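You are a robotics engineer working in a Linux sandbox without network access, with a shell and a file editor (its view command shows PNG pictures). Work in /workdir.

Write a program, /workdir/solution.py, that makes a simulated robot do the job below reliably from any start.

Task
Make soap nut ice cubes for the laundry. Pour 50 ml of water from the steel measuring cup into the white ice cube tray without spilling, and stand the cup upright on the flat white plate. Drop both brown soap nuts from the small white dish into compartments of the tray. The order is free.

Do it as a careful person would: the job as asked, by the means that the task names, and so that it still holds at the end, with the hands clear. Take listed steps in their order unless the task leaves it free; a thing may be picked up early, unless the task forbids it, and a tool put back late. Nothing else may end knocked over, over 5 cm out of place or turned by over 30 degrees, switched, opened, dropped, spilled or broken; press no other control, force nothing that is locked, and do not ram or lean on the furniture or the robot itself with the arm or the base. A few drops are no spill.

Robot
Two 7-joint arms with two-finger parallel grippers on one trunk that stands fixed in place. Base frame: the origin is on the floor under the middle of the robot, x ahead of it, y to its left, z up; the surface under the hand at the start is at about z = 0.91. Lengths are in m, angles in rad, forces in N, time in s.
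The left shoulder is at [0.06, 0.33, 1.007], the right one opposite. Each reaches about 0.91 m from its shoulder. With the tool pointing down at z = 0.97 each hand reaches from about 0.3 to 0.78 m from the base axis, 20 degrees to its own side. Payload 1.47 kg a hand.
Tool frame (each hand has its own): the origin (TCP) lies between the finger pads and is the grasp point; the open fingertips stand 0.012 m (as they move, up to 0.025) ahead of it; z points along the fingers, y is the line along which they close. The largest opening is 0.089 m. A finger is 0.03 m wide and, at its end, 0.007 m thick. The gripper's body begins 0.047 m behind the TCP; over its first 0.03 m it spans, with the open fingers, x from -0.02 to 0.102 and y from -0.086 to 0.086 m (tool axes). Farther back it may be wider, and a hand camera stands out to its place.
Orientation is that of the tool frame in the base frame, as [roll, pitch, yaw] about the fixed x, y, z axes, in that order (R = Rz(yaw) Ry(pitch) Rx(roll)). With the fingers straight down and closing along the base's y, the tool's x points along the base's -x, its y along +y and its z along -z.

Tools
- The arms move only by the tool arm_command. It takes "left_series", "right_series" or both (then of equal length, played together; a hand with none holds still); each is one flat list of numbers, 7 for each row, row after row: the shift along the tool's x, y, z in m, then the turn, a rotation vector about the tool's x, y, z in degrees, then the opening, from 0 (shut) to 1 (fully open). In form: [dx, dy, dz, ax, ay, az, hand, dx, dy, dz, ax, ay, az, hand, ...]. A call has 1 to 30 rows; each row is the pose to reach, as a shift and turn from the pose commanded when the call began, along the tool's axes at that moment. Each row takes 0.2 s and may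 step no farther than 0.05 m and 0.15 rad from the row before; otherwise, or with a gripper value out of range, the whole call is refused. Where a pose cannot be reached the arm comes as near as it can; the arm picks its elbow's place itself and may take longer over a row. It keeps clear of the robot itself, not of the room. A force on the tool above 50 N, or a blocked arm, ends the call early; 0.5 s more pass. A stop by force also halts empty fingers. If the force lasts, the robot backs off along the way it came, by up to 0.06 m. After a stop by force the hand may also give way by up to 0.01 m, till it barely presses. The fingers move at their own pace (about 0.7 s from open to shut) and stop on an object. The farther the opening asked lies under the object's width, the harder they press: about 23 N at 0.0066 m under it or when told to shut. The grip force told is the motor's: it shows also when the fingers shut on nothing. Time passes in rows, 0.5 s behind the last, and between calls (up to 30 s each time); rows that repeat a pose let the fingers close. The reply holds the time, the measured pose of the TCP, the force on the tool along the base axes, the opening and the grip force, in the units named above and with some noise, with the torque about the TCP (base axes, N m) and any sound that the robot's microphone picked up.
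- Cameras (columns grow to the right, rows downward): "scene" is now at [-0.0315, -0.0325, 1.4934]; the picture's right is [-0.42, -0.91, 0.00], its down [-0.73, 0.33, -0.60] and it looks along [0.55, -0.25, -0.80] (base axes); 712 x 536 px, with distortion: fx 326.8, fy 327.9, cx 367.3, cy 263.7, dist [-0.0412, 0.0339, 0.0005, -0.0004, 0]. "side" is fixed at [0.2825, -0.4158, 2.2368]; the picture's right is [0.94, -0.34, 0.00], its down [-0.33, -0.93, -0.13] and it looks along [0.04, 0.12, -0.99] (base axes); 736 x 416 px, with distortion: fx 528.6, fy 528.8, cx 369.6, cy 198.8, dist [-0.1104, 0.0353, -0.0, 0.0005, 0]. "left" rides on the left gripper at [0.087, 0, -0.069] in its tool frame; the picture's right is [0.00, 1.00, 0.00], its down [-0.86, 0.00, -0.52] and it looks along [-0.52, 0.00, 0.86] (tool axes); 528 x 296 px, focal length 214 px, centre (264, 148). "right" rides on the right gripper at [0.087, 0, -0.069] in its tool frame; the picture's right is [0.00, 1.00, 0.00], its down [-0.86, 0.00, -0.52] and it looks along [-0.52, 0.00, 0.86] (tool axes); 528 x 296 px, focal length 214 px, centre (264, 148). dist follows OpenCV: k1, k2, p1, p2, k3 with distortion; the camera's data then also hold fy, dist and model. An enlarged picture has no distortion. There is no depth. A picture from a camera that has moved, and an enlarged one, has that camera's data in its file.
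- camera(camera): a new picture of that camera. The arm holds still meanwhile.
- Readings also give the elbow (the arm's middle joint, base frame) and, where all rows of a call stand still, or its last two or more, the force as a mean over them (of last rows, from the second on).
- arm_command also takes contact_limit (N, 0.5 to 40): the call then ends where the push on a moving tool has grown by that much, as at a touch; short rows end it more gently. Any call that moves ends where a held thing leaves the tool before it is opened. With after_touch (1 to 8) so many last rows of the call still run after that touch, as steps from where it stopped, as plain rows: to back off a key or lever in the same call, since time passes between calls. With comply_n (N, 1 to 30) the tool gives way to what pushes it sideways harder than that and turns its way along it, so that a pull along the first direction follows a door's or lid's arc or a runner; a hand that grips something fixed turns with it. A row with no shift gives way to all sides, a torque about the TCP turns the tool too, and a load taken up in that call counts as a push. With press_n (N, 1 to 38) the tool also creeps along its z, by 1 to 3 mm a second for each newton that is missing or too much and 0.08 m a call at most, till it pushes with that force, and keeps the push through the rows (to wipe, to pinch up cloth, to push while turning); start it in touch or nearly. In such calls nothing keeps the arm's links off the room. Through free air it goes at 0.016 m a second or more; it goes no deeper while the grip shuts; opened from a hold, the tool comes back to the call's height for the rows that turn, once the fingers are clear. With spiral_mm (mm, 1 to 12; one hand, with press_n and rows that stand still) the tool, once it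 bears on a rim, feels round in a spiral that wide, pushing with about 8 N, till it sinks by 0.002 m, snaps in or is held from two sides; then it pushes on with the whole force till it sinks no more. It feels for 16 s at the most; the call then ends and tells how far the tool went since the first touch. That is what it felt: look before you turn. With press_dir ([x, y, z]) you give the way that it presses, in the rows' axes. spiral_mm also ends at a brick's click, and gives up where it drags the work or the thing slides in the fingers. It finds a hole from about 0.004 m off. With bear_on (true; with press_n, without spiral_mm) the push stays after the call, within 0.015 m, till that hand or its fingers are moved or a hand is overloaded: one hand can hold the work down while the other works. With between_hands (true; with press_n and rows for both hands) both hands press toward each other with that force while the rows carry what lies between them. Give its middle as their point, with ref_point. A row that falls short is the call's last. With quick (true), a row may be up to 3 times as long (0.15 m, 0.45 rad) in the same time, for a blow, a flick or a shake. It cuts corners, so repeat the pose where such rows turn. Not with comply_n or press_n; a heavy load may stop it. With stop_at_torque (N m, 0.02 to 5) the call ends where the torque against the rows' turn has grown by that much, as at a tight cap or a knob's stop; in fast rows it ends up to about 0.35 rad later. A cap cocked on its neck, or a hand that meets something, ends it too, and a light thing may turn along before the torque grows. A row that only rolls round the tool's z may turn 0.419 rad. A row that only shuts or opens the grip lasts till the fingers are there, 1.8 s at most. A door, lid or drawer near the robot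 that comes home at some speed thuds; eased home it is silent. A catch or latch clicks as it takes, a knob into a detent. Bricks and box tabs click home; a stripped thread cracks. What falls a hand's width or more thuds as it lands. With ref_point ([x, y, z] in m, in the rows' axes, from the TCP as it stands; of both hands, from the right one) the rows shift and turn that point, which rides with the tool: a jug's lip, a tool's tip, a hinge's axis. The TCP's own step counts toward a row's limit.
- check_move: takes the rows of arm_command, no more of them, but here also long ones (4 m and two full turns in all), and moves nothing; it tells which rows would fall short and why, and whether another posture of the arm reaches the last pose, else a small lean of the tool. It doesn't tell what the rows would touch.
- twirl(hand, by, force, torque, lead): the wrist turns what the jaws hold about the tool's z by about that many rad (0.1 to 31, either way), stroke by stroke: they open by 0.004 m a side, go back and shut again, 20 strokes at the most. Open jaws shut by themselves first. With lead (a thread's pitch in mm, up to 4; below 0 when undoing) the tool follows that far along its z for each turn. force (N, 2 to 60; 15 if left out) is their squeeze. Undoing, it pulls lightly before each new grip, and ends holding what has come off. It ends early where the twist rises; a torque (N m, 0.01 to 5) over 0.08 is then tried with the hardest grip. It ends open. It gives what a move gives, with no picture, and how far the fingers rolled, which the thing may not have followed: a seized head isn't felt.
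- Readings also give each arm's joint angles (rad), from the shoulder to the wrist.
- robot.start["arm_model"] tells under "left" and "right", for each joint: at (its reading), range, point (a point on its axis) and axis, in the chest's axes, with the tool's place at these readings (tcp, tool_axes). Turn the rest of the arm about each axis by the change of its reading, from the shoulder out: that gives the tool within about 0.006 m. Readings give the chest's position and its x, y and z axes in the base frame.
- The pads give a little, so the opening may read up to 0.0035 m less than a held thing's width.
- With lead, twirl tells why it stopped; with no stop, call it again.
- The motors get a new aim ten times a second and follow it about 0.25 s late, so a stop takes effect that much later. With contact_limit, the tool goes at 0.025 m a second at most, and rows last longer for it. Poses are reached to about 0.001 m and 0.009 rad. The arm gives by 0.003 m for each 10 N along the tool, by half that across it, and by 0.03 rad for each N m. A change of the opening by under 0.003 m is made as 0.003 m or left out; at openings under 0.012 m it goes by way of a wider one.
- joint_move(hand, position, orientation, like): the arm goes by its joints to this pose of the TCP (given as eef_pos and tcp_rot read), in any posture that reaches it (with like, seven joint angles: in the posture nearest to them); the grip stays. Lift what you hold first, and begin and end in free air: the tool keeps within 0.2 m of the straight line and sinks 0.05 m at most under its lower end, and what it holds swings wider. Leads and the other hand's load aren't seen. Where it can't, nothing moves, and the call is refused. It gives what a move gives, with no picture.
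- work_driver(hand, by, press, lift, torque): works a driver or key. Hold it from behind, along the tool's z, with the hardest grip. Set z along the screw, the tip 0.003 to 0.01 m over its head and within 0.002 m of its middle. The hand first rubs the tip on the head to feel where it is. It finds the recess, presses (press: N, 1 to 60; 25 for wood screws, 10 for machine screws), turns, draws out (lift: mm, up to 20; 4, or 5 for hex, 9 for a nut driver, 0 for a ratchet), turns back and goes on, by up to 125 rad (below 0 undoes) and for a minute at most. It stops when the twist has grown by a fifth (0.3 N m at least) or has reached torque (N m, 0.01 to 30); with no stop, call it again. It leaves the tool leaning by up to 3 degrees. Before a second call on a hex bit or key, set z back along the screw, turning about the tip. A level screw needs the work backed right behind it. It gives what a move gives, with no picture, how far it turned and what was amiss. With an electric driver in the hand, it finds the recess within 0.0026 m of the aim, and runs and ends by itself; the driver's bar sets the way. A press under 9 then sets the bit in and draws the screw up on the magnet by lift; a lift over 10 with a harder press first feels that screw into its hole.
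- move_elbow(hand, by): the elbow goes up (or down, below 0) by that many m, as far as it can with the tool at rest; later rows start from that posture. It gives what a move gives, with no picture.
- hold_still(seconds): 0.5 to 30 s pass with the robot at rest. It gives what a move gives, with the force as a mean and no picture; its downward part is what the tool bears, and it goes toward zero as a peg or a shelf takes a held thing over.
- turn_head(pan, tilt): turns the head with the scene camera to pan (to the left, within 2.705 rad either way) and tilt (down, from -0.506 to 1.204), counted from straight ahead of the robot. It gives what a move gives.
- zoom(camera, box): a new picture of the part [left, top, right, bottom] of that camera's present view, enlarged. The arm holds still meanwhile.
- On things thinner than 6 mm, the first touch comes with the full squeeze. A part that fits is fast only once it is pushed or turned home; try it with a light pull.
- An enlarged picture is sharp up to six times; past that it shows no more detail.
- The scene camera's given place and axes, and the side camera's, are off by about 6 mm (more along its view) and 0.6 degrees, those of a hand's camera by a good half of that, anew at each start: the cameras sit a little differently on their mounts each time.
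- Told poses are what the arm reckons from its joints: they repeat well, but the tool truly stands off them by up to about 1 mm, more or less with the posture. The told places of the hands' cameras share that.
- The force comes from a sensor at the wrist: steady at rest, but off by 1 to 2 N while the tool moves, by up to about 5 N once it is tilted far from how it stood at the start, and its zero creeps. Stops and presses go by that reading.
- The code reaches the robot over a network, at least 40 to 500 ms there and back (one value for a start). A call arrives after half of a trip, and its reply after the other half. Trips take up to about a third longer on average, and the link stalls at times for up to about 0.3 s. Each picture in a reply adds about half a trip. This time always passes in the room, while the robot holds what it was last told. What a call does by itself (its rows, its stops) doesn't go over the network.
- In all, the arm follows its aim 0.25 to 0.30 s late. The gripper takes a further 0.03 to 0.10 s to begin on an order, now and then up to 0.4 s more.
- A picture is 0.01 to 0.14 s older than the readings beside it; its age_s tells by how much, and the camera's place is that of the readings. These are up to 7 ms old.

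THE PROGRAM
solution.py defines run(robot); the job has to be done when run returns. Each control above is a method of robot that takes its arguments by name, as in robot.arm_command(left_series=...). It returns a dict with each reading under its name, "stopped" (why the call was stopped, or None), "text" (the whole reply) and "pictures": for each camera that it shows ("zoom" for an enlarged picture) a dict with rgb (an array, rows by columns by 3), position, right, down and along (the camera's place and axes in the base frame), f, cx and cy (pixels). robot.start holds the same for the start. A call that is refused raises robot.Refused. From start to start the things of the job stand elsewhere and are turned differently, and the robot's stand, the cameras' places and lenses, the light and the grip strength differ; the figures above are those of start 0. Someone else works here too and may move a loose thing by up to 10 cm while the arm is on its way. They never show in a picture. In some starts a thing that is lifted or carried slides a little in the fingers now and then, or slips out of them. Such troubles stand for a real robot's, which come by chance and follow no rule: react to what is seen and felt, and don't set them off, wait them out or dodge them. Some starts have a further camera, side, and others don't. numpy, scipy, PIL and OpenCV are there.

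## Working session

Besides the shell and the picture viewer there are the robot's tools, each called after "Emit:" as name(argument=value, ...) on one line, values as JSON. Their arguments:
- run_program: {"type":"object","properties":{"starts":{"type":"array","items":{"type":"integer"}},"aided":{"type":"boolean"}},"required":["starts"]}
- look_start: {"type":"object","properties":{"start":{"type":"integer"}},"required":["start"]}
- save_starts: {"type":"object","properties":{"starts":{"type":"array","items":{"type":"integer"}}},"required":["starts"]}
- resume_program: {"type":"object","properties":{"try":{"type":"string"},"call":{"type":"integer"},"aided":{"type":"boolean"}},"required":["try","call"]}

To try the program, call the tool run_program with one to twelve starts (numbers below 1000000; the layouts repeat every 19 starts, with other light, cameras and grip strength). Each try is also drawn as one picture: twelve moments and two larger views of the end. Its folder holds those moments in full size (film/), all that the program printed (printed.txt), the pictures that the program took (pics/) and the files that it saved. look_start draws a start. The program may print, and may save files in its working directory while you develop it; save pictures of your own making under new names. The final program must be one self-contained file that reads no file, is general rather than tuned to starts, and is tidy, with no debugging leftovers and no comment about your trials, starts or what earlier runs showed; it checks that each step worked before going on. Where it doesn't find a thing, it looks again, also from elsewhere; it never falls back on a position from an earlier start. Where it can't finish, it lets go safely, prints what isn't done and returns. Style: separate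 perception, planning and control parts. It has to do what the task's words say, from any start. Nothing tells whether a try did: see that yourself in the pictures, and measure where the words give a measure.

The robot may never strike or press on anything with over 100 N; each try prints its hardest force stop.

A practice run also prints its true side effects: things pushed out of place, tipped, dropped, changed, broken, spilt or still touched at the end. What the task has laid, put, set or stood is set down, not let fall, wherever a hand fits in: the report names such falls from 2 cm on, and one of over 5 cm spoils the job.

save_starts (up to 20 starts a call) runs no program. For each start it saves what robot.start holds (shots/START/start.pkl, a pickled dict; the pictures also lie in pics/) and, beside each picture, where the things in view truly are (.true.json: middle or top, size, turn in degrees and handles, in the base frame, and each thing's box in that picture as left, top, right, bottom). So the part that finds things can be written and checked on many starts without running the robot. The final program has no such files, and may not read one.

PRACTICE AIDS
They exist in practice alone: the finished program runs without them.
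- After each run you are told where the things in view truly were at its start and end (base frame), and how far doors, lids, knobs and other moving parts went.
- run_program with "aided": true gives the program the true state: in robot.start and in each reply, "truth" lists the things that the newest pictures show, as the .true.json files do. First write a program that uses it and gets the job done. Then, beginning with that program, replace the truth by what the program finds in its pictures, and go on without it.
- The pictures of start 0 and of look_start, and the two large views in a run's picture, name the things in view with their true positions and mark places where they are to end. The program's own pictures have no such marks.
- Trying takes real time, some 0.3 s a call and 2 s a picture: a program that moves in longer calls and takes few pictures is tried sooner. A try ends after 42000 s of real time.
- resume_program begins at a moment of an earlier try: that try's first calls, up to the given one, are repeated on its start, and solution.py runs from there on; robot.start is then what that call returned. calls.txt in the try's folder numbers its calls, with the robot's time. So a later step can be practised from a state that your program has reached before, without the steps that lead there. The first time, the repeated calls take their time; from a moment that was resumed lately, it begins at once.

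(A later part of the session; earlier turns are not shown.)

View /workdir/v/a.png

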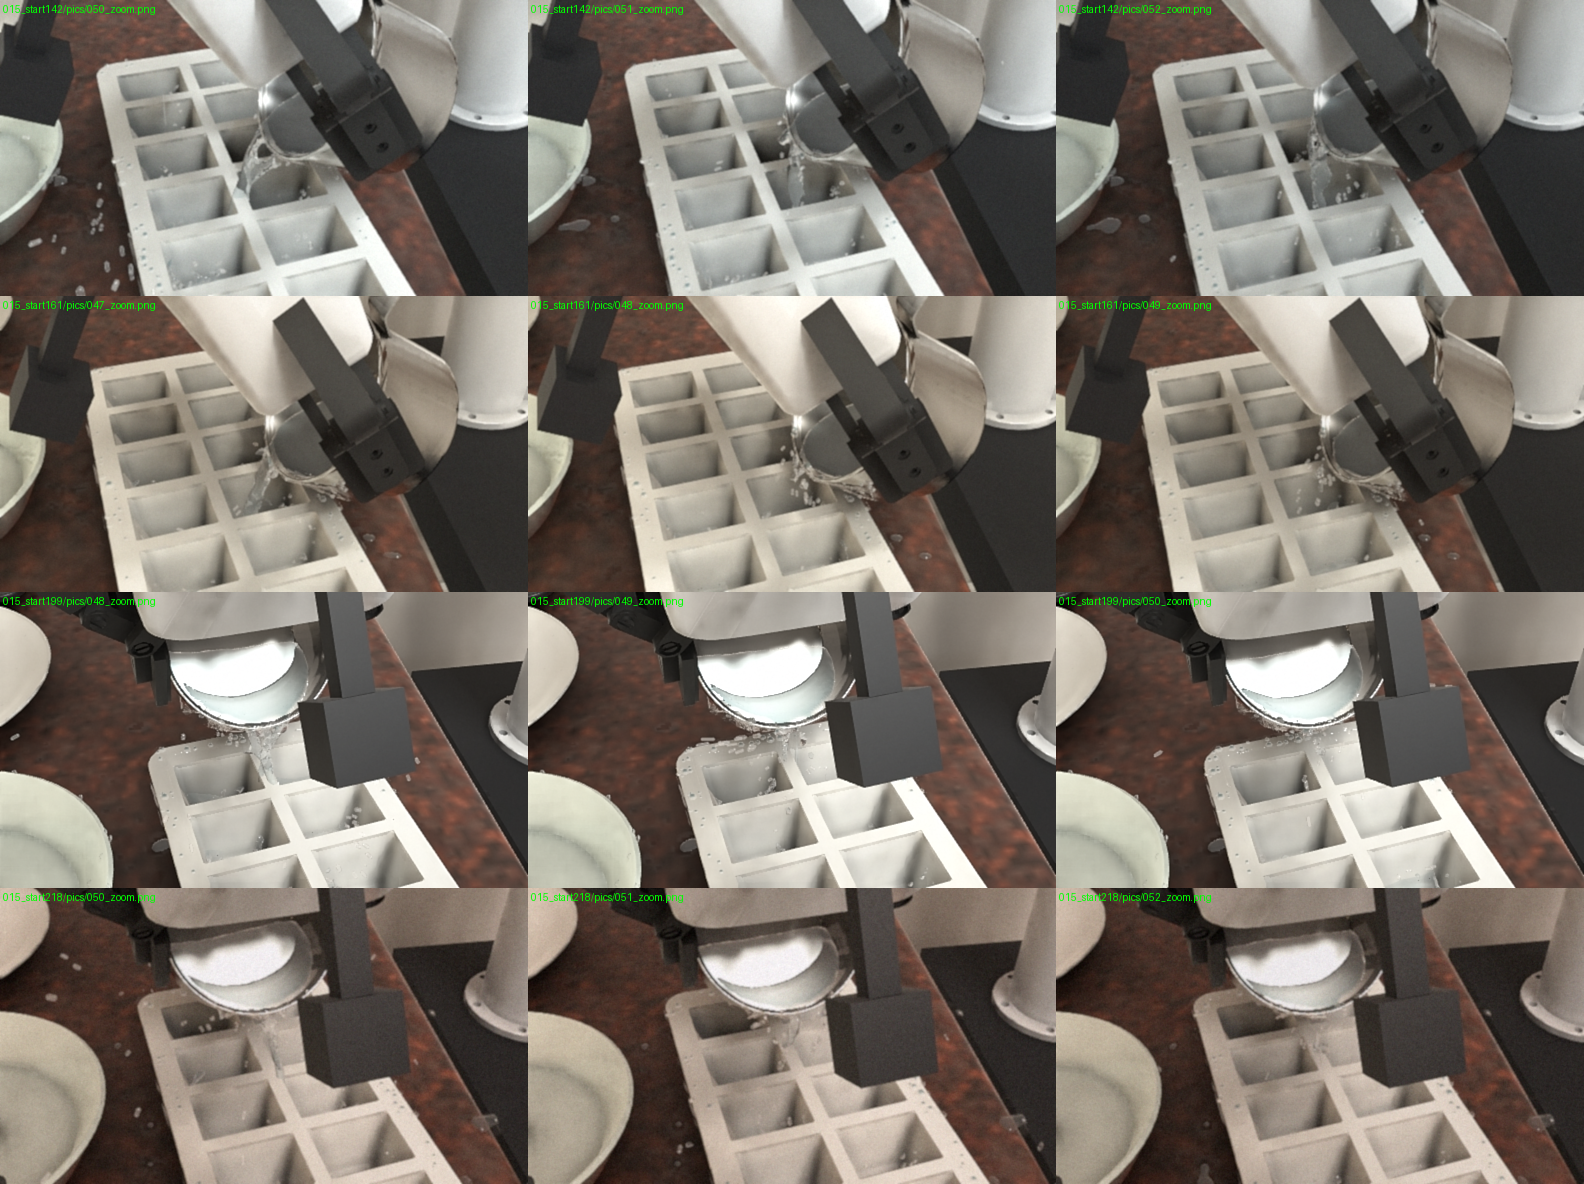

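```bash
cd /workdir && wc -l src/*.py && cat src/a_base.py src/c_plan.py
```

```text
  106 src/a_base.py
  408 src/b_percep.py
  466 src/c_plan.py
  575 src/d_ctrl.py
   75 src/z_exp.py
   45 src/z_log.py
 1675 total
"""Soap nut ice cubes: two nuts and 50 ml of water into the tray, the cup onto the plate.

Three parts: perception (pictures of the right hand's camera), planning (a model of
the arm and of the room) and control (the steps of the job, each of them checked).
Lengths are in m, angles in rad and volumes in ml, all in the robot's base frame.
"""
from dataclasses import dataclass, replace
from itertools import combinations, product

import cv2
import numpy as np
from scipy import ndimage, optimize
from scipy.spatial.transform import Rotation

# The things of the job.
COUNTER_Z = 0.91
CUP_RADIUS, CUP_HEIGHT = 0.0397, 0.0517
CUP_INNER_RADIUS, CUP_DEPTH = 0.0346, 0.05
HANDLE_REACH, HANDLE_WIDTH = 0.126, 0.019
TRAY_SIZE, TRAY_TOP = np.array([0.27, 0.105]), COUNTER_Z + 0.032
CELL_PITCH, CELL_SIZE = np.array([0.035, 0.0445]), np.array([0.028, 0.0375])
PLATE_RADIUS, PLATE_TOP, PLATE_FLOOR = 0.099, COUNTER_Z + 0.02, COUNTER_Z + 0.006
DISH_RADIUS, DISH_TOP, DISH_FLOOR = 0.073, COUNTER_Z + 0.03, COUNTER_Z + 0.005
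NUT_RADIUS, NUT_COUNT = 0.009, 2
WATER_WANTED = 50.0
WORK_AREA = (0.2, -0.75), (0.8, 0.2)      # corners of the part of the counter that the right hand reaches

# The hand and its camera (tool axes).
FULL_OPENING = 0.089
CAMERA_AT = np.array([0.087, 0.0, -0.069])
CAMERA_ALONG = np.array([-0.516, 0.0, 0.857])

UP = np.array([0.0, 0.0, 1.0])


class Failure(Exception):
    """A step could not be done."""


def heading(angle):
    """Level unit vector(s) at this angle from the base's x."""
    angle = np.asarray(angle, float)
    return np.stack([np.cos(angle), np.sin(angle), 0 * angle], -1)


def bearing(vector):
    return float(np.arctan2(vector[1], vector[0]))


def wrap(angle):
    return (angle + np.pi) % (2 * np.pi) - np.pi


def unit(vectors):
    return vectors / np.linalg.norm(vectors, axis=-1, keepdims=True)


def turn(vector):
    return Rotation.from_rotvec(vector).as_matrix()


def rotation_vector(matrix):
    return Rotation.from_matrix(matrix).as_rotvec()


def nearest_rotation(matrix):
    return Rotation.from_matrix(matrix).as_matrix()


def at_height(point, z):
    return np.array([point[0], point[1], z])


def level_distance(a, b):
    return np.linalg.norm(np.asarray(a)[..., :2] - np.asarray(b)[..., :2], axis=-1)


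@dataclass(frozen=True)
class Pose:
    """A place p and an orientation R."""
    p: np.ndarray
    R: np.ndarray

    def __mul__(self, other):
        return Pose(self.p + self.R @ other.p, self.R @ other.R)

    def inverse(self):
        return Pose(-self.R.T @ self.p, self.R.T)

    def apply(self, points):
        return np.asarray(points) @ self.R.T + self.p

    def shifted(self, shift):
        return Pose(self.p + shift, self.R)

    def angle_to(self, other):
        return np.linalg.norm(rotation_vector(self.R.T @ other.R))

    @property
    def yaw(self):
        return bearing(self.R[:, 0])


def upright(point, yaw=0.0):
    """The pose of a thing that stands level, with its x along yaw."""
    return Pose(np.asarray(point, float), turn(UP * yaw))


# ------------------------------------------------------------------------------------------
# Planning
# ------------------------------------------------------------------------------------------

PLAN_MARGIN, MOVE_MARGIN = 0.007, 0.003   # clearance asked when planning ahead, and when moving
JOINT_MARGIN = 0.12
STAGING_Z = COUNTER_Z + 0.19              # joint moves are made at this height or above
CUP_LEAN, CUP_GRASP_DEPTH = np.radians(30), 0.014
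NUT_OPENING, HANDLE_OPENING = 0.038, 0.036
LOW_LIFT = 0.012                          # the cup travels this high while the counter is free
CARRY_Z = TRAY_TOP + 0.012                # what is carried over the tray has its bottom here
POUR_CLEARANCE, LIP_SETBACK = 0.005, 0.012


def tool_rotation(yaw, lean=0.0):
    """Fingers down with the tool's x along yaw, then swung toward that x by lean."""
    x = heading(yaw)
    return np.column_stack([x, np.cross(-UP, x), -UP]) @ turn([0.0, lean, 0.0])


def line(start, goal, step=0.04, swing=0.13):
    """Poses along the straight way from start (left out) to goal."""
    shift, rotation = goal.p - start.p, rotation_vector(goal.R @ start.R.T)
    count = int(max(np.linalg.norm(shift) / step, np.linalg.norm(rotation) / swing)) + 1
    return [Pose(start.p + shift * part, turn(rotation * part) @ start.R)
            for part in np.arange(1, count + 1) / count]


def lines(*poses, **pace):
    return [pose for start, goal in zip(poses, poses[1:]) for pose in line(start, goal, **pace)]


def fingertip_reach(opening):
    """How far the fingertips stand ahead of the TCP."""
    return 0.025 - 0.013 * (opening / FULL_OPENING) ** 3


def mirrored(points):
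    points = np.array(points, float)
    return np.vstack([points, points * [1, -1, 1]])


def fingertip_points(opening):
    return mirrored([(x, opening / 2 + y, fingertip_reach(opening))
                     for x in (-0.015, 0.0, 0.015) for y in (0.0, 0.007)])


def finger_bodies(opening):
    """Each finger with its links, as the corners of a convex body (tool axes)."""
    half, tip = opening / 2, fingertip_reach(opening)
    finger = np.array([(x, half + y, z) for x in (-0.018, 0.018) for y, z in
                       ((-0.002, tip + 0.002), (0.011, tip + 0.002), (-0.004, -0.07), (0.028, -0.025), (0.06, -0.07))])
    return [finger, finger * [1, -1, 1]]


def hand_points(opening):
    """Outermost points of the fingers, the gripper's body and its camera (tool axes)."""
    half = opening / 2
    links = [(x, half + y, z) for x in (-0.017, 0.017)
             for y, z in ((0.018, -0.02), (0.042, -0.047), (0.042, -0.077))]
    body = [(x, y, z) for x, y in ((-0.038, 0.05), (0.038, 0.05), (-0.06, 0.025))
            for z in (-0.09, -0.14)]
    camera = [(0.105, 0.024, -0.056), (0.118, 0.024, -0.078), (0.081, 0.024, -0.1)]
    return np.vstack([fingertip_points(opening), mirrored(links + body + camera)])


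def box_distance(points, pose, half):
    beyond = np.abs(pose.inverse().apply(points)) - half
    return np.linalg.norm(np.maximum(beyond, 0), axis=1) + np.minimum(beyond.max(1), 0)


def round_distance(points, top, radius):
    """Distance to an upright cylinder that stands on the counter, given by its top's middle."""
    beyond = np.column_stack([level_distance(points, top) - radius, points[:, 2] - top[2]])
    return np.linalg.norm(np.maximum(beyond, 0), axis=1) + np.minimum(beyond.max(1), 0)


@dataclass
class Scene:
    """What is known of the room. Each thing's pose is that of the middle of its top."""
    wall: float              # y of the wall on the right
    back: float              # from this x on, things that the job doesn't use may stand tall
    tray: Pose = None
    dish: Pose = None
    plate: Pose = None
    cup: Pose = None         # its x along the handle; None while it is in the hand

    def clearance(self, points):
        """Distance of each point from the nearest thing."""
        x, y, z = points.T
        distances = [y - self.wall, z - COUNTER_Z, self.back - x]
        if self.tray is not None:
            distances.append(box_distance(points, self.tray.shifted(-UP), [*TRAY_SIZE / 2, 1.0]))
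        for thing, radius in ((self.dish, DISH_RADIUS), (self.plate, PLATE_RADIUS),
                              (self.cup, CUP_RADIUS)):
            if thing is not None:
                distances.append(round_distance(points, thing.p, radius))
        if self.plate is not None:   # flat things stand in a row with the plate
            distances.append(np.maximum(self.plate.p[0] - 0.085 - x, z - PLATE_TOP))
        if self.cup is not None:
            handle = self.cup * upright([HANDLE_REACH / 2, 0, -0.002])
            distances.append(box_distance(points, handle, [HANDLE_REACH / 2, HANDLE_WIDTH / 2, 0.003]))
        return np.min(distances, axis=0)

    def is_bare(self, point):
        """Whether the cup can stand under this point, no nearer to the counter's edge than the tray."""
        bottom = at_height(point, COUNTER_Z + 0.01) + ring(CUP_RADIUS, 24)[0]
        return self.clearance(bottom).min() > 0.008 and point[0] > self.tray.p[0]


class Arm:
    """Kinematics and bulk of an arm, from the model that the robot gives."""
    RADII = np.array([0.08, 0.11, 0.075, 0.065, 0.065, 0.075, 0.06, 0.05])

    def __init__(self, model, chest):
        self.zero, self.limits = np.array(model["at"]), np.array(model["range"])
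        self.points = chest.apply(model["point"])
        self.axes = unit(np.array(model["axis"]) @ chest.R.T)
        self.tool = chest * Pose(np.array(model["tcp"]), nearest_rotation(np.transpose(model["tool_axes"])))
        self.shoulder = self.points[0]

    def forward(self, joints):
        """The tool's pose, and a point and the axis of each joint."""
        turns = turn(self.axes * (joints - self.zero)[:, None])
        R, shift, points, axes = np.eye(3), np.zeros(3), np.empty((7, 3)), np.empty((7, 3))
        for k in range(7):
            points[k], axes[k] = R @ self.points[k] + shift, R @ self.axes[k]
            R = R @ turns[k]
            shift = points[k] - R @ self.points[k]
        return Pose(shift, R) * self.tool, points, axes

    def solve(self, joints, goal, free=1.0):
        """The joint angles that reach goal with the least motion, as the robot picks them."""
        for _ in range(40):
            tool, points, axes = self.forward(joints)
            error = np.r_[goal.p - tool.p, rotation_vector(goal.R @ tool.R.T)]
            if np.abs(error).max() < 5e-4:
                return joints
            jacobian = np.vstack([np.cross(axes, tool.p - points).T, axes.T]) * free
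            step = jacobian.T @ np.linalg.solve(jacobian @ jacobian.T + 1e-5 * np.eye(6), error)
            joints = joints + step * min(1.0, 0.5 / np.abs(step).max())
        return None

    def postures(self, goal):
        """Joint angles for goal with the elbow up, upright first and then leaning to the sides."""
        swing = bearing(goal.p - self.shoulder)
        for twist in (0.0, 0.5, -0.5):
            seed = np.array([swing - twist, -0.3, twist, 1.8, 0.0, 1.6, 0.0])
            seed[6] = bearing(self.forward(seed)[0].R.T @ goal.R[:, 0])
            joints = self.solve(seed, goal, free=np.arange(7) != 2)
            if joints is not None:
                yield np.r_[joints[:6], wrap(joints[6])]

    def room(self, joints, scene, load):
        """The least clearance of the arm and of the points load, which ride with the tool."""
        tool, points, axes = self.forward(joints)
        elbow, wrist = points[3], points[4]
        forearm = wrist + axes[4] * ((elbow - wrist) @ axes[4])
        balls = np.array([(self.shoulder + elbow) / 2, elbow, forearm, (2 * forearm + wrist) / 3,
                          (forearm + 2 * wrist) / 3, wrist, *tool.apply([[0, 0, -0.25], [0, 0, -0.18]])])
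        distances = scene.clearance(np.vstack([balls, tool.apply(load)]))
        distances[:len(balls)] -= self.RADII
        return distances.min()

    def follow(self, joints, path, scene, load, margin=PLAN_MARGIN):
        """The joint angles at the end of path, or None if the arm can't follow it freely.

        A path may begin too close to a thing or to a joint's limit, as long as it gets no closer."""
        if joints is None:
            return None
        slack = JOINT_MARGIN * margin / PLAN_MARGIN
        low = np.minimum(self.limits[:, 0] + slack, joints - 0.005)
        high = np.maximum(self.limits[:, 1] - slack, joints + 0.005)
        margin = min(margin, self.room(joints, scene, load) - 0.001)
        for pose in path:
            before, joints = joints, self.solve(joints, pose)
            if (joints is None or np.abs(joints - before).max() > 0.4
                    or (joints < low).any() or (joints > high).any()
                    or self.room(joints, scene, load) < margin):
                return None
        return joints

    def swings_freely(self, start, goal, scene, load):
        """Whether a joint move between these postures keeps well clear of everything."""
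        inside = (goal > self.limits[:, 0] + JOINT_MARGIN) & (goal < self.limits[:, 1] - JOINT_MARGIN)
        rooms = [self.room(joints, scene, load) for joints in np.linspace(start, goal, 16)]
        return inside.all() and min(rooms) > min(0.015, rooms[0] - 0.002) and rooms[-1] > 0.015


@dataclass(frozen=True)
class Route:
    """A way for the empty hand: rows, then perhaps a joint move to posture and more rows."""
    opening: float
    rows: list
    end: np.ndarray
    staging: Pose = None
    posture: np.ndarray = None
    last_rows: list = ()


def routes(arm, scene, joints, goal, opening):
    """Ways for the empty hand to goal, the plainest first."""
    def staged(pose):
        x, y, z = pose.p
        return Pose(np.array([min(x, scene.back - 0.2), max(y, scene.wall + 0.25), max(z, STAGING_Z)]), pose.R)

    def raised(pose, z):
        return Pose(at_height(pose.p, z), pose.R)

    load, here = hand_points(opening), arm.forward(joints)[0]
    top = max(here.p[2], goal.p[2])
    for via in ([], [raised(here, top + 0.04), raised(goal, top + 0.04)]):
        rows = lines(here, *via, goal)
        end = arm.follow(joints, rows, scene, load)
        if end is not None and abs(end[2]) < 0.7:
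            yield Route(opening, rows, end)
            break
    for spin in (0.0, -0.5 * np.sign(joints[6])):   # a spin may keep the last joint off its limit
        rows = line(here, Pose(staged(here).p, here.R @ turn([0.0, 0.0, spin])))
        start = arm.follow(joints, rows, scene, load, MOVE_MARGIN)
        if start is not None:
            break
    else:
        return
    last_rows = line(staged(goal), goal)
    for posture in arm.postures(staged(goal)):
        end = arm.follow(posture, last_rows, scene, load)
        if end is not None and arm.swings_freely(start, posture, scene, load):
            yield Route(opening, rows, end, staged(goal), posture, last_rows)


def viewpoint(target, distance, yaw, lean):
    """The tool's pose that puts target into the middle of the picture."""
    R = tool_rotation(yaw, lean)
    return Pose(target - R @ (CAMERA_AT + distance * CAMERA_ALONG), R)


def viewpoints_above(target, distance):
    return [viewpoint(target, distance, yaw, np.radians(31)) for yaw in (0.0, 0.6, -0.6, 1.3, -1.3)]


def viewpoints_into_cup(rim, yaw_now, used):
    """Slanted views of the cup's far wall, from other sides than those already used if possible."""
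    def cost(yaw):
        return abs(wrap(yaw - yaw_now)) + sum(4.0 * max(1 - abs(wrap(yaw - other)) / 0.65, 0) for other in used)

    return [viewpoint(rim, 0.18, yaw, np.radians(lean))
            for yaw in sorted(np.radians(np.arange(-180, 180, 20)), key=cost) for lean in (-6, -15)]


def nut_grasps(scene, nut, others):
    """Upright grasps of a nut at the level of its underside, those with most room first."""
    bowls = [(scene.dish, DISH_RADIUS, 0.056), (scene.plate, PLATE_RADIUS, 0.075)]
    grasps = []
    for yaw in np.radians(np.arange(-90, 91, 15)):
        z = nut[2] - NUT_RADIUS + fingertip_reach(0.0) + 0.001
        grasp = Pose(at_height(nut, z), tool_rotation(yaw))
        tips = grasp.apply(fingertip_points(NUT_OPENING))
        rooms = [level_distance(tips, other).min() - NUT_RADIUS for other in others] + [0.01]
        for bowl, radius, floor_radius in bowls:
            distance = level_distance(tips, bowl.p)
            inside = level_distance(nut, bowl.p) < radius
            rooms.append(floor_radius - distance.max() if inside else distance.min() - radius)
        if nut[2] < TRAY_TOP:
            rooms.append(box_distance(tips, scene.tray, [*TRAY_SIZE / 2, 1.0]).min())
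        grasps.append((min(rooms) - 0.001 * abs(yaw), grasp))
    return [grasp for _, grasp in sorted(grasps, key=lambda pair: -pair[0])]


def cell_for_nut(tray, filled, near):
    """An empty cell that is neither at the tray's end nor in its middle, where the water goes."""
    cells = tray.apply(CELLS[np.isclose(np.abs(CELLS[:, 0]), 2 * CELL_PITCH[0])])
    empty = [cell for cell in cells if all(level_distance(cell, other) > 0.02 for other in filled)]
    return min(empty, key=lambda cell: level_distance(cell, near))


def over_cell(tray, cell, bottom, yaw_now):
    """The tool's pose with the fingertips at height bottom over a cell, closing along its short side."""
    yaw = min((tray.yaw + np.pi / 2, tray.yaw - np.pi / 2), key=lambda yaw: abs(wrap(yaw)) + 0.1 * abs(wrap(yaw - yaw_now)))
    return Pose(at_height(cell, bottom + fingertip_reach(0.0)), tool_rotation(yaw))


def cup_points(handle, bottom=CUP_HEIGHT):
    """Outermost points of a cup whose handle points this way, in a frame at the middle of its rim."""
    tip = upright(np.zeros(3), handle).apply(mirrored([(HANDLE_REACH, HANDLE_WIDTH / 2, 0.0)]))
    return np.vstack([ring(CUP_RADIUS, 24)[0], ring(CUP_RADIUS - 0.002, 24)[0] - bottom * UP, tip])


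@dataclass(frozen=True)
class Hold:
    """How the cup sits in the hand. The cup's frame has its x toward the lip that pours."""
    cup: Pose        # in the tool's frame
    handle: float    # direction of the handle in the cup's frame

    def tool(self, cups):
        return [cup * self.cup.inverse() for cup in cups]

    @property
    def load(self):
        return np.vstack([hand_points(2 * CUP_RADIUS), self.cup.apply(cup_points(self.handle))])


def glide(start, point, spin=0.0):
    """Upright poses from start to point, turning by spin, with a gentle start and stop."""
    count = int(max(np.linalg.norm(point - start.p) / 0.018, abs(spin) / 0.08)) + 3
    times = np.arange(1, count + 1) / count
    return [upright(start.p + (point - start.p) * part, start.yaw + spin * part)
            for part in times ** 2 * (3 - 2 * times)]


def water_kept(tilt):
    """The ml that stay in the cup at this tilt."""
    x = np.linspace(-CUP_INNER_RADIUS, CUP_INNER_RADIUS, 401)
    depth = np.maximum(CUP_DEPTH - (CUP_INNER_RADIUS - x) * np.tan(tilt), 0)
    return 1e6 * (2 * np.sqrt(np.maximum(CUP_INNER_RADIUS ** 2 - x ** 2, 0)) * depth).sum() * (x[1] - x[0])


def tilt_keeping(water):
    tilts = np.radians(np.arange(88.0, 0.0, -0.5))
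    return float(np.interp(water, [water_kept(tilt) for tilt in tilts], tilts))


@dataclass(frozen=True)
class Pour:
    """The tilt at which the water reaches the lip, and that at which enough of it has run out."""
    onset: float
    end: float

    def strokes(self, cup, hold):
        """The cup's poses: slowly to short of the onset; briskly over, a wait, and back; upright.

        A brisk stream splashes less than a trickle, and the lip stays as low as it can."""
        def tipped(tilt):
            R = cup.R @ turn([0.0, tilt, 0.0])
            pose = Pose(cup.apply([CUP_RADIUS, 0, 0]) - R[:, 0] * CUP_RADIUS, R)
            lowest = hold.tool([pose])[0].apply(hold.load)[:, 2].min()
            return pose.shifted((TRAY_TOP + POUR_CLEARANCE - lowest) * UP)

        def ramp(start, stop, pace):
            return list(np.linspace(start, stop, int(abs(stop - start) / pace) + 2)[1:])

        ready = max(self.onset - 0.24, 0.05)
        tilts = (ramp(0.0, ready, 0.065) + [ready] * 2,
                 ramp(ready, self.end, 0.135) + [self.end] * 14 + ramp(self.end, ready, 0.135),
                 ramp(ready, 0.0, 0.1))
        return [[tipped(tilt) for tilt in stroke] for stroke in tilts[:2]] + [[tipped(t) for t in tilts[2]] + [cup]]


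def pouring_place(tray, yaw):
    """The upright cup with its lip a little short of the tray's middle."""
    return upright(at_height(tray.p - heading(yaw) * (CUP_RADIUS + LIP_SETBACK), CARRY_Z + CUP_HEIGHT), yaw)


def carries_to_tray(scene, cup):
    """Ways for the lifted cup to the tray: low as far as the counter is free, then up and over."""
    options = []
    for side in np.radians(np.arange(0, 360, 45)):
        yaw = scene.tray.yaw + side
        for spin in wrap(yaw - cup.yaw) + np.array([-2, 0, 2]) * np.pi:
            if abs(spin) < 4.0:
                options.append((abs(spin) + 0.8 * abs(np.cos(side)), yaw, spin))
    for _, yaw, spin in sorted(options):
        goal, gate = pouring_place(scene.tray, yaw), cup.p
        for point in np.linspace(cup.p, at_height(goal.p, cup.p[2]), 40):
            if scene.clearance(point + ring(CUP_RADIUS + 0.012, 24)[0] - CUP_HEIGHT * UP).min() < PLAN_MARGIN:
                break
            gate = point
        low = glide(cup, gate, spin)
        up = glide(low[-1], at_height(gate, goal.p[2]))
        yield low, up + glide(up[-1], goal.p)


def plan_to_plate(arm, scene, joints, cup, hold, margin=PLAN_MARGIN):
    """The cup's poses to above the plate's middle, from where it can be set down, or None."""
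    up = glide(cup, at_height(cup.p, CARRY_Z + CUP_HEIGHT))
    above = at_height(scene.plate.p, CARRY_Z + CUP_HEIGHT)
    for spin in sorted(np.arange(-7, 8) * 0.4, key=abs):
        cups = up + glide(up[-1], above, spin)
        down = glide(cups[-1], at_height(above, PLATE_TOP + 0.01 + CUP_HEIGHT))
        if arm.follow(joints, hold.tool(cups + down), scene, hold.load, margin) is not None:
            return cups
    return None


def plan_to_tray(arm, scene, joints, cup, hold, pour, margin=PLAN_MARGIN):
    """The two legs of a way to the tray at whose end the arm can pour and go on to the plate."""
    for low, high in carries_to_tray(scene, cup):
        there = arm.follow(joints, hold.tool(low + high), scene, hold.load, margin)
        if there is None:
            continue
        poured = arm.follow(there, hold.tool(sum(pour.strokes(high[-1], hold), [])),
                            replace(scene, tray=None, dish=None), hold.load, margin)
        if poured is not None and plan_to_plate(arm, scene, poured, high[-1], hold, margin):
            return low, high
    return None


def cup_grasp(rim, yaw):
    """The tool's pose across the cup's rim, leaning back from the lip at yaw."""
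    return Pose(rim - CUP_GRASP_DEPTH * UP, tool_rotation(yaw, CUP_LEAN))


def cup_hovers(arm, scene, joints, pour):
    """Routes to above the cup from which it can be taken, poured (if pour) and stood on the plate.

    The handle lies under the gripper, between the fingers. Gives each route with the lip's yaw."""
    lifted_scene = replace(scene, cup=None)
    for offset in np.radians([0, 18, -18, 36, -36]):
        cup = upright(scene.cup.p, scene.cup.yaw + np.pi + offset)
        grasp = cup_grasp(cup.p, cup.yaw)
        hold, hover = Hold(grasp.inverse() * cup, np.pi - offset), grasp.shifted(0.07 * UP)
        if replace(lifted_scene, plate=None).clearance(grasp.apply(hand_points(FULL_OPENING))).min() < PLAN_MARGIN / 2:
            continue
        lifted = cup.shifted(LOW_LIFT * UP)
        for route in routes(arm, scene, joints, hover, FULL_OPENING):
            held = arm.follow(route.end, lines(hover, grasp, grasp.shifted(LOW_LIFT * UP)),
                              Scene(scene.wall, scene.back), hand_points(FULL_OPENING))
            if held is not None and (plan_to_tray(arm, lifted_scene, held, lifted, hold, pour) if pour
                                     else plan_to_plate(arm, lifted_scene, held, lifted, hold)):
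                yield route, cup.yaw


def sliding_grasps(cup):
    """Grasps by which to slide the cup: across the handle, else across the rim from the other side.

    Gives the tool's pose, its opening before the grasp and the width that it then holds."""
    for lean, along, flip in product((0.0, 0.45), (0.09, 0.07, 0.105), (0.0, np.pi)):
        R = tool_rotation(cup.yaw + flip, lean)
        point = cup.apply([along, 0.0, 0.0]) - R[:, 2] * (fingertip_reach(HANDLE_WIDTH) - 0.011)
        yield Pose(point, R), HANDLE_OPENING, HANDLE_WIDTH
    for offset in np.radians([0, 25, -25, 50, -50]):
        yield (Pose(cup.p - 0.01 * UP, tool_rotation(cup.yaw + offset, np.radians(48))),
               FULL_OPENING, 2 * CUP_RADIUS - 0.002)


def cup_slides(arm, scene, joints):
    """Ways to slide the cup off the wall and with its handle toward free room.

    Gives the route to above the grasp, the grasp as sliding_grasps gives it, and the cup's poses."""
    cup, others = scene.cup, replace(scene, cup=None, plate=None)
    wanted = max(scene.wall + 0.11 - cup.p[1], 0.0)

    def cost(move):
        shift, spin = move
        return (3 * max(abs(wrap(cup.yaw + spin - 0.75 * np.pi)) - np.pi / 4, 0) + abs(spin) / 2
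                + 30 * abs(shift - wanted))

    moves = [(shift, spin) for shift in (wanted, wanted / 2, wanted + 0.04)
             for spin in np.radians(np.arange(-135, 136, 15))
             if (shift > 0.015 or abs(spin) > 0.5)
             and (not shift or level_distance(cup.p + [0, shift, 0], scene.plate.p) > PLATE_RADIUS + CUP_RADIUS)]
    approaches = []
    for grasp in sliding_grasps(cup):
        tool, opening, _ = grasp
        hover = tool.shifted(0.06 * UP)
        for route in routes(arm, scene, joints, hover, opening):
            approaches.append((route, grasp, arm.follow(route.end, line(hover, tool), others, hand_points(opening))))
    for shift, spin in sorted(moves, key=cost):
        cups = glide(cup, cup.p + [0, shift, 0], spin)
        for route, grasp, held in approaches:
            hold = Hold(grasp[0].inverse() * cup, 0.0)
            load = np.vstack([hand_points(grasp[1]), hold.cup.apply(cup_points(0.0, CUP_HEIGHT - 0.015))])
            if arm.follow(held, hold.tool(cups), others, load) is not None:
                yield route, grasp, cups
```

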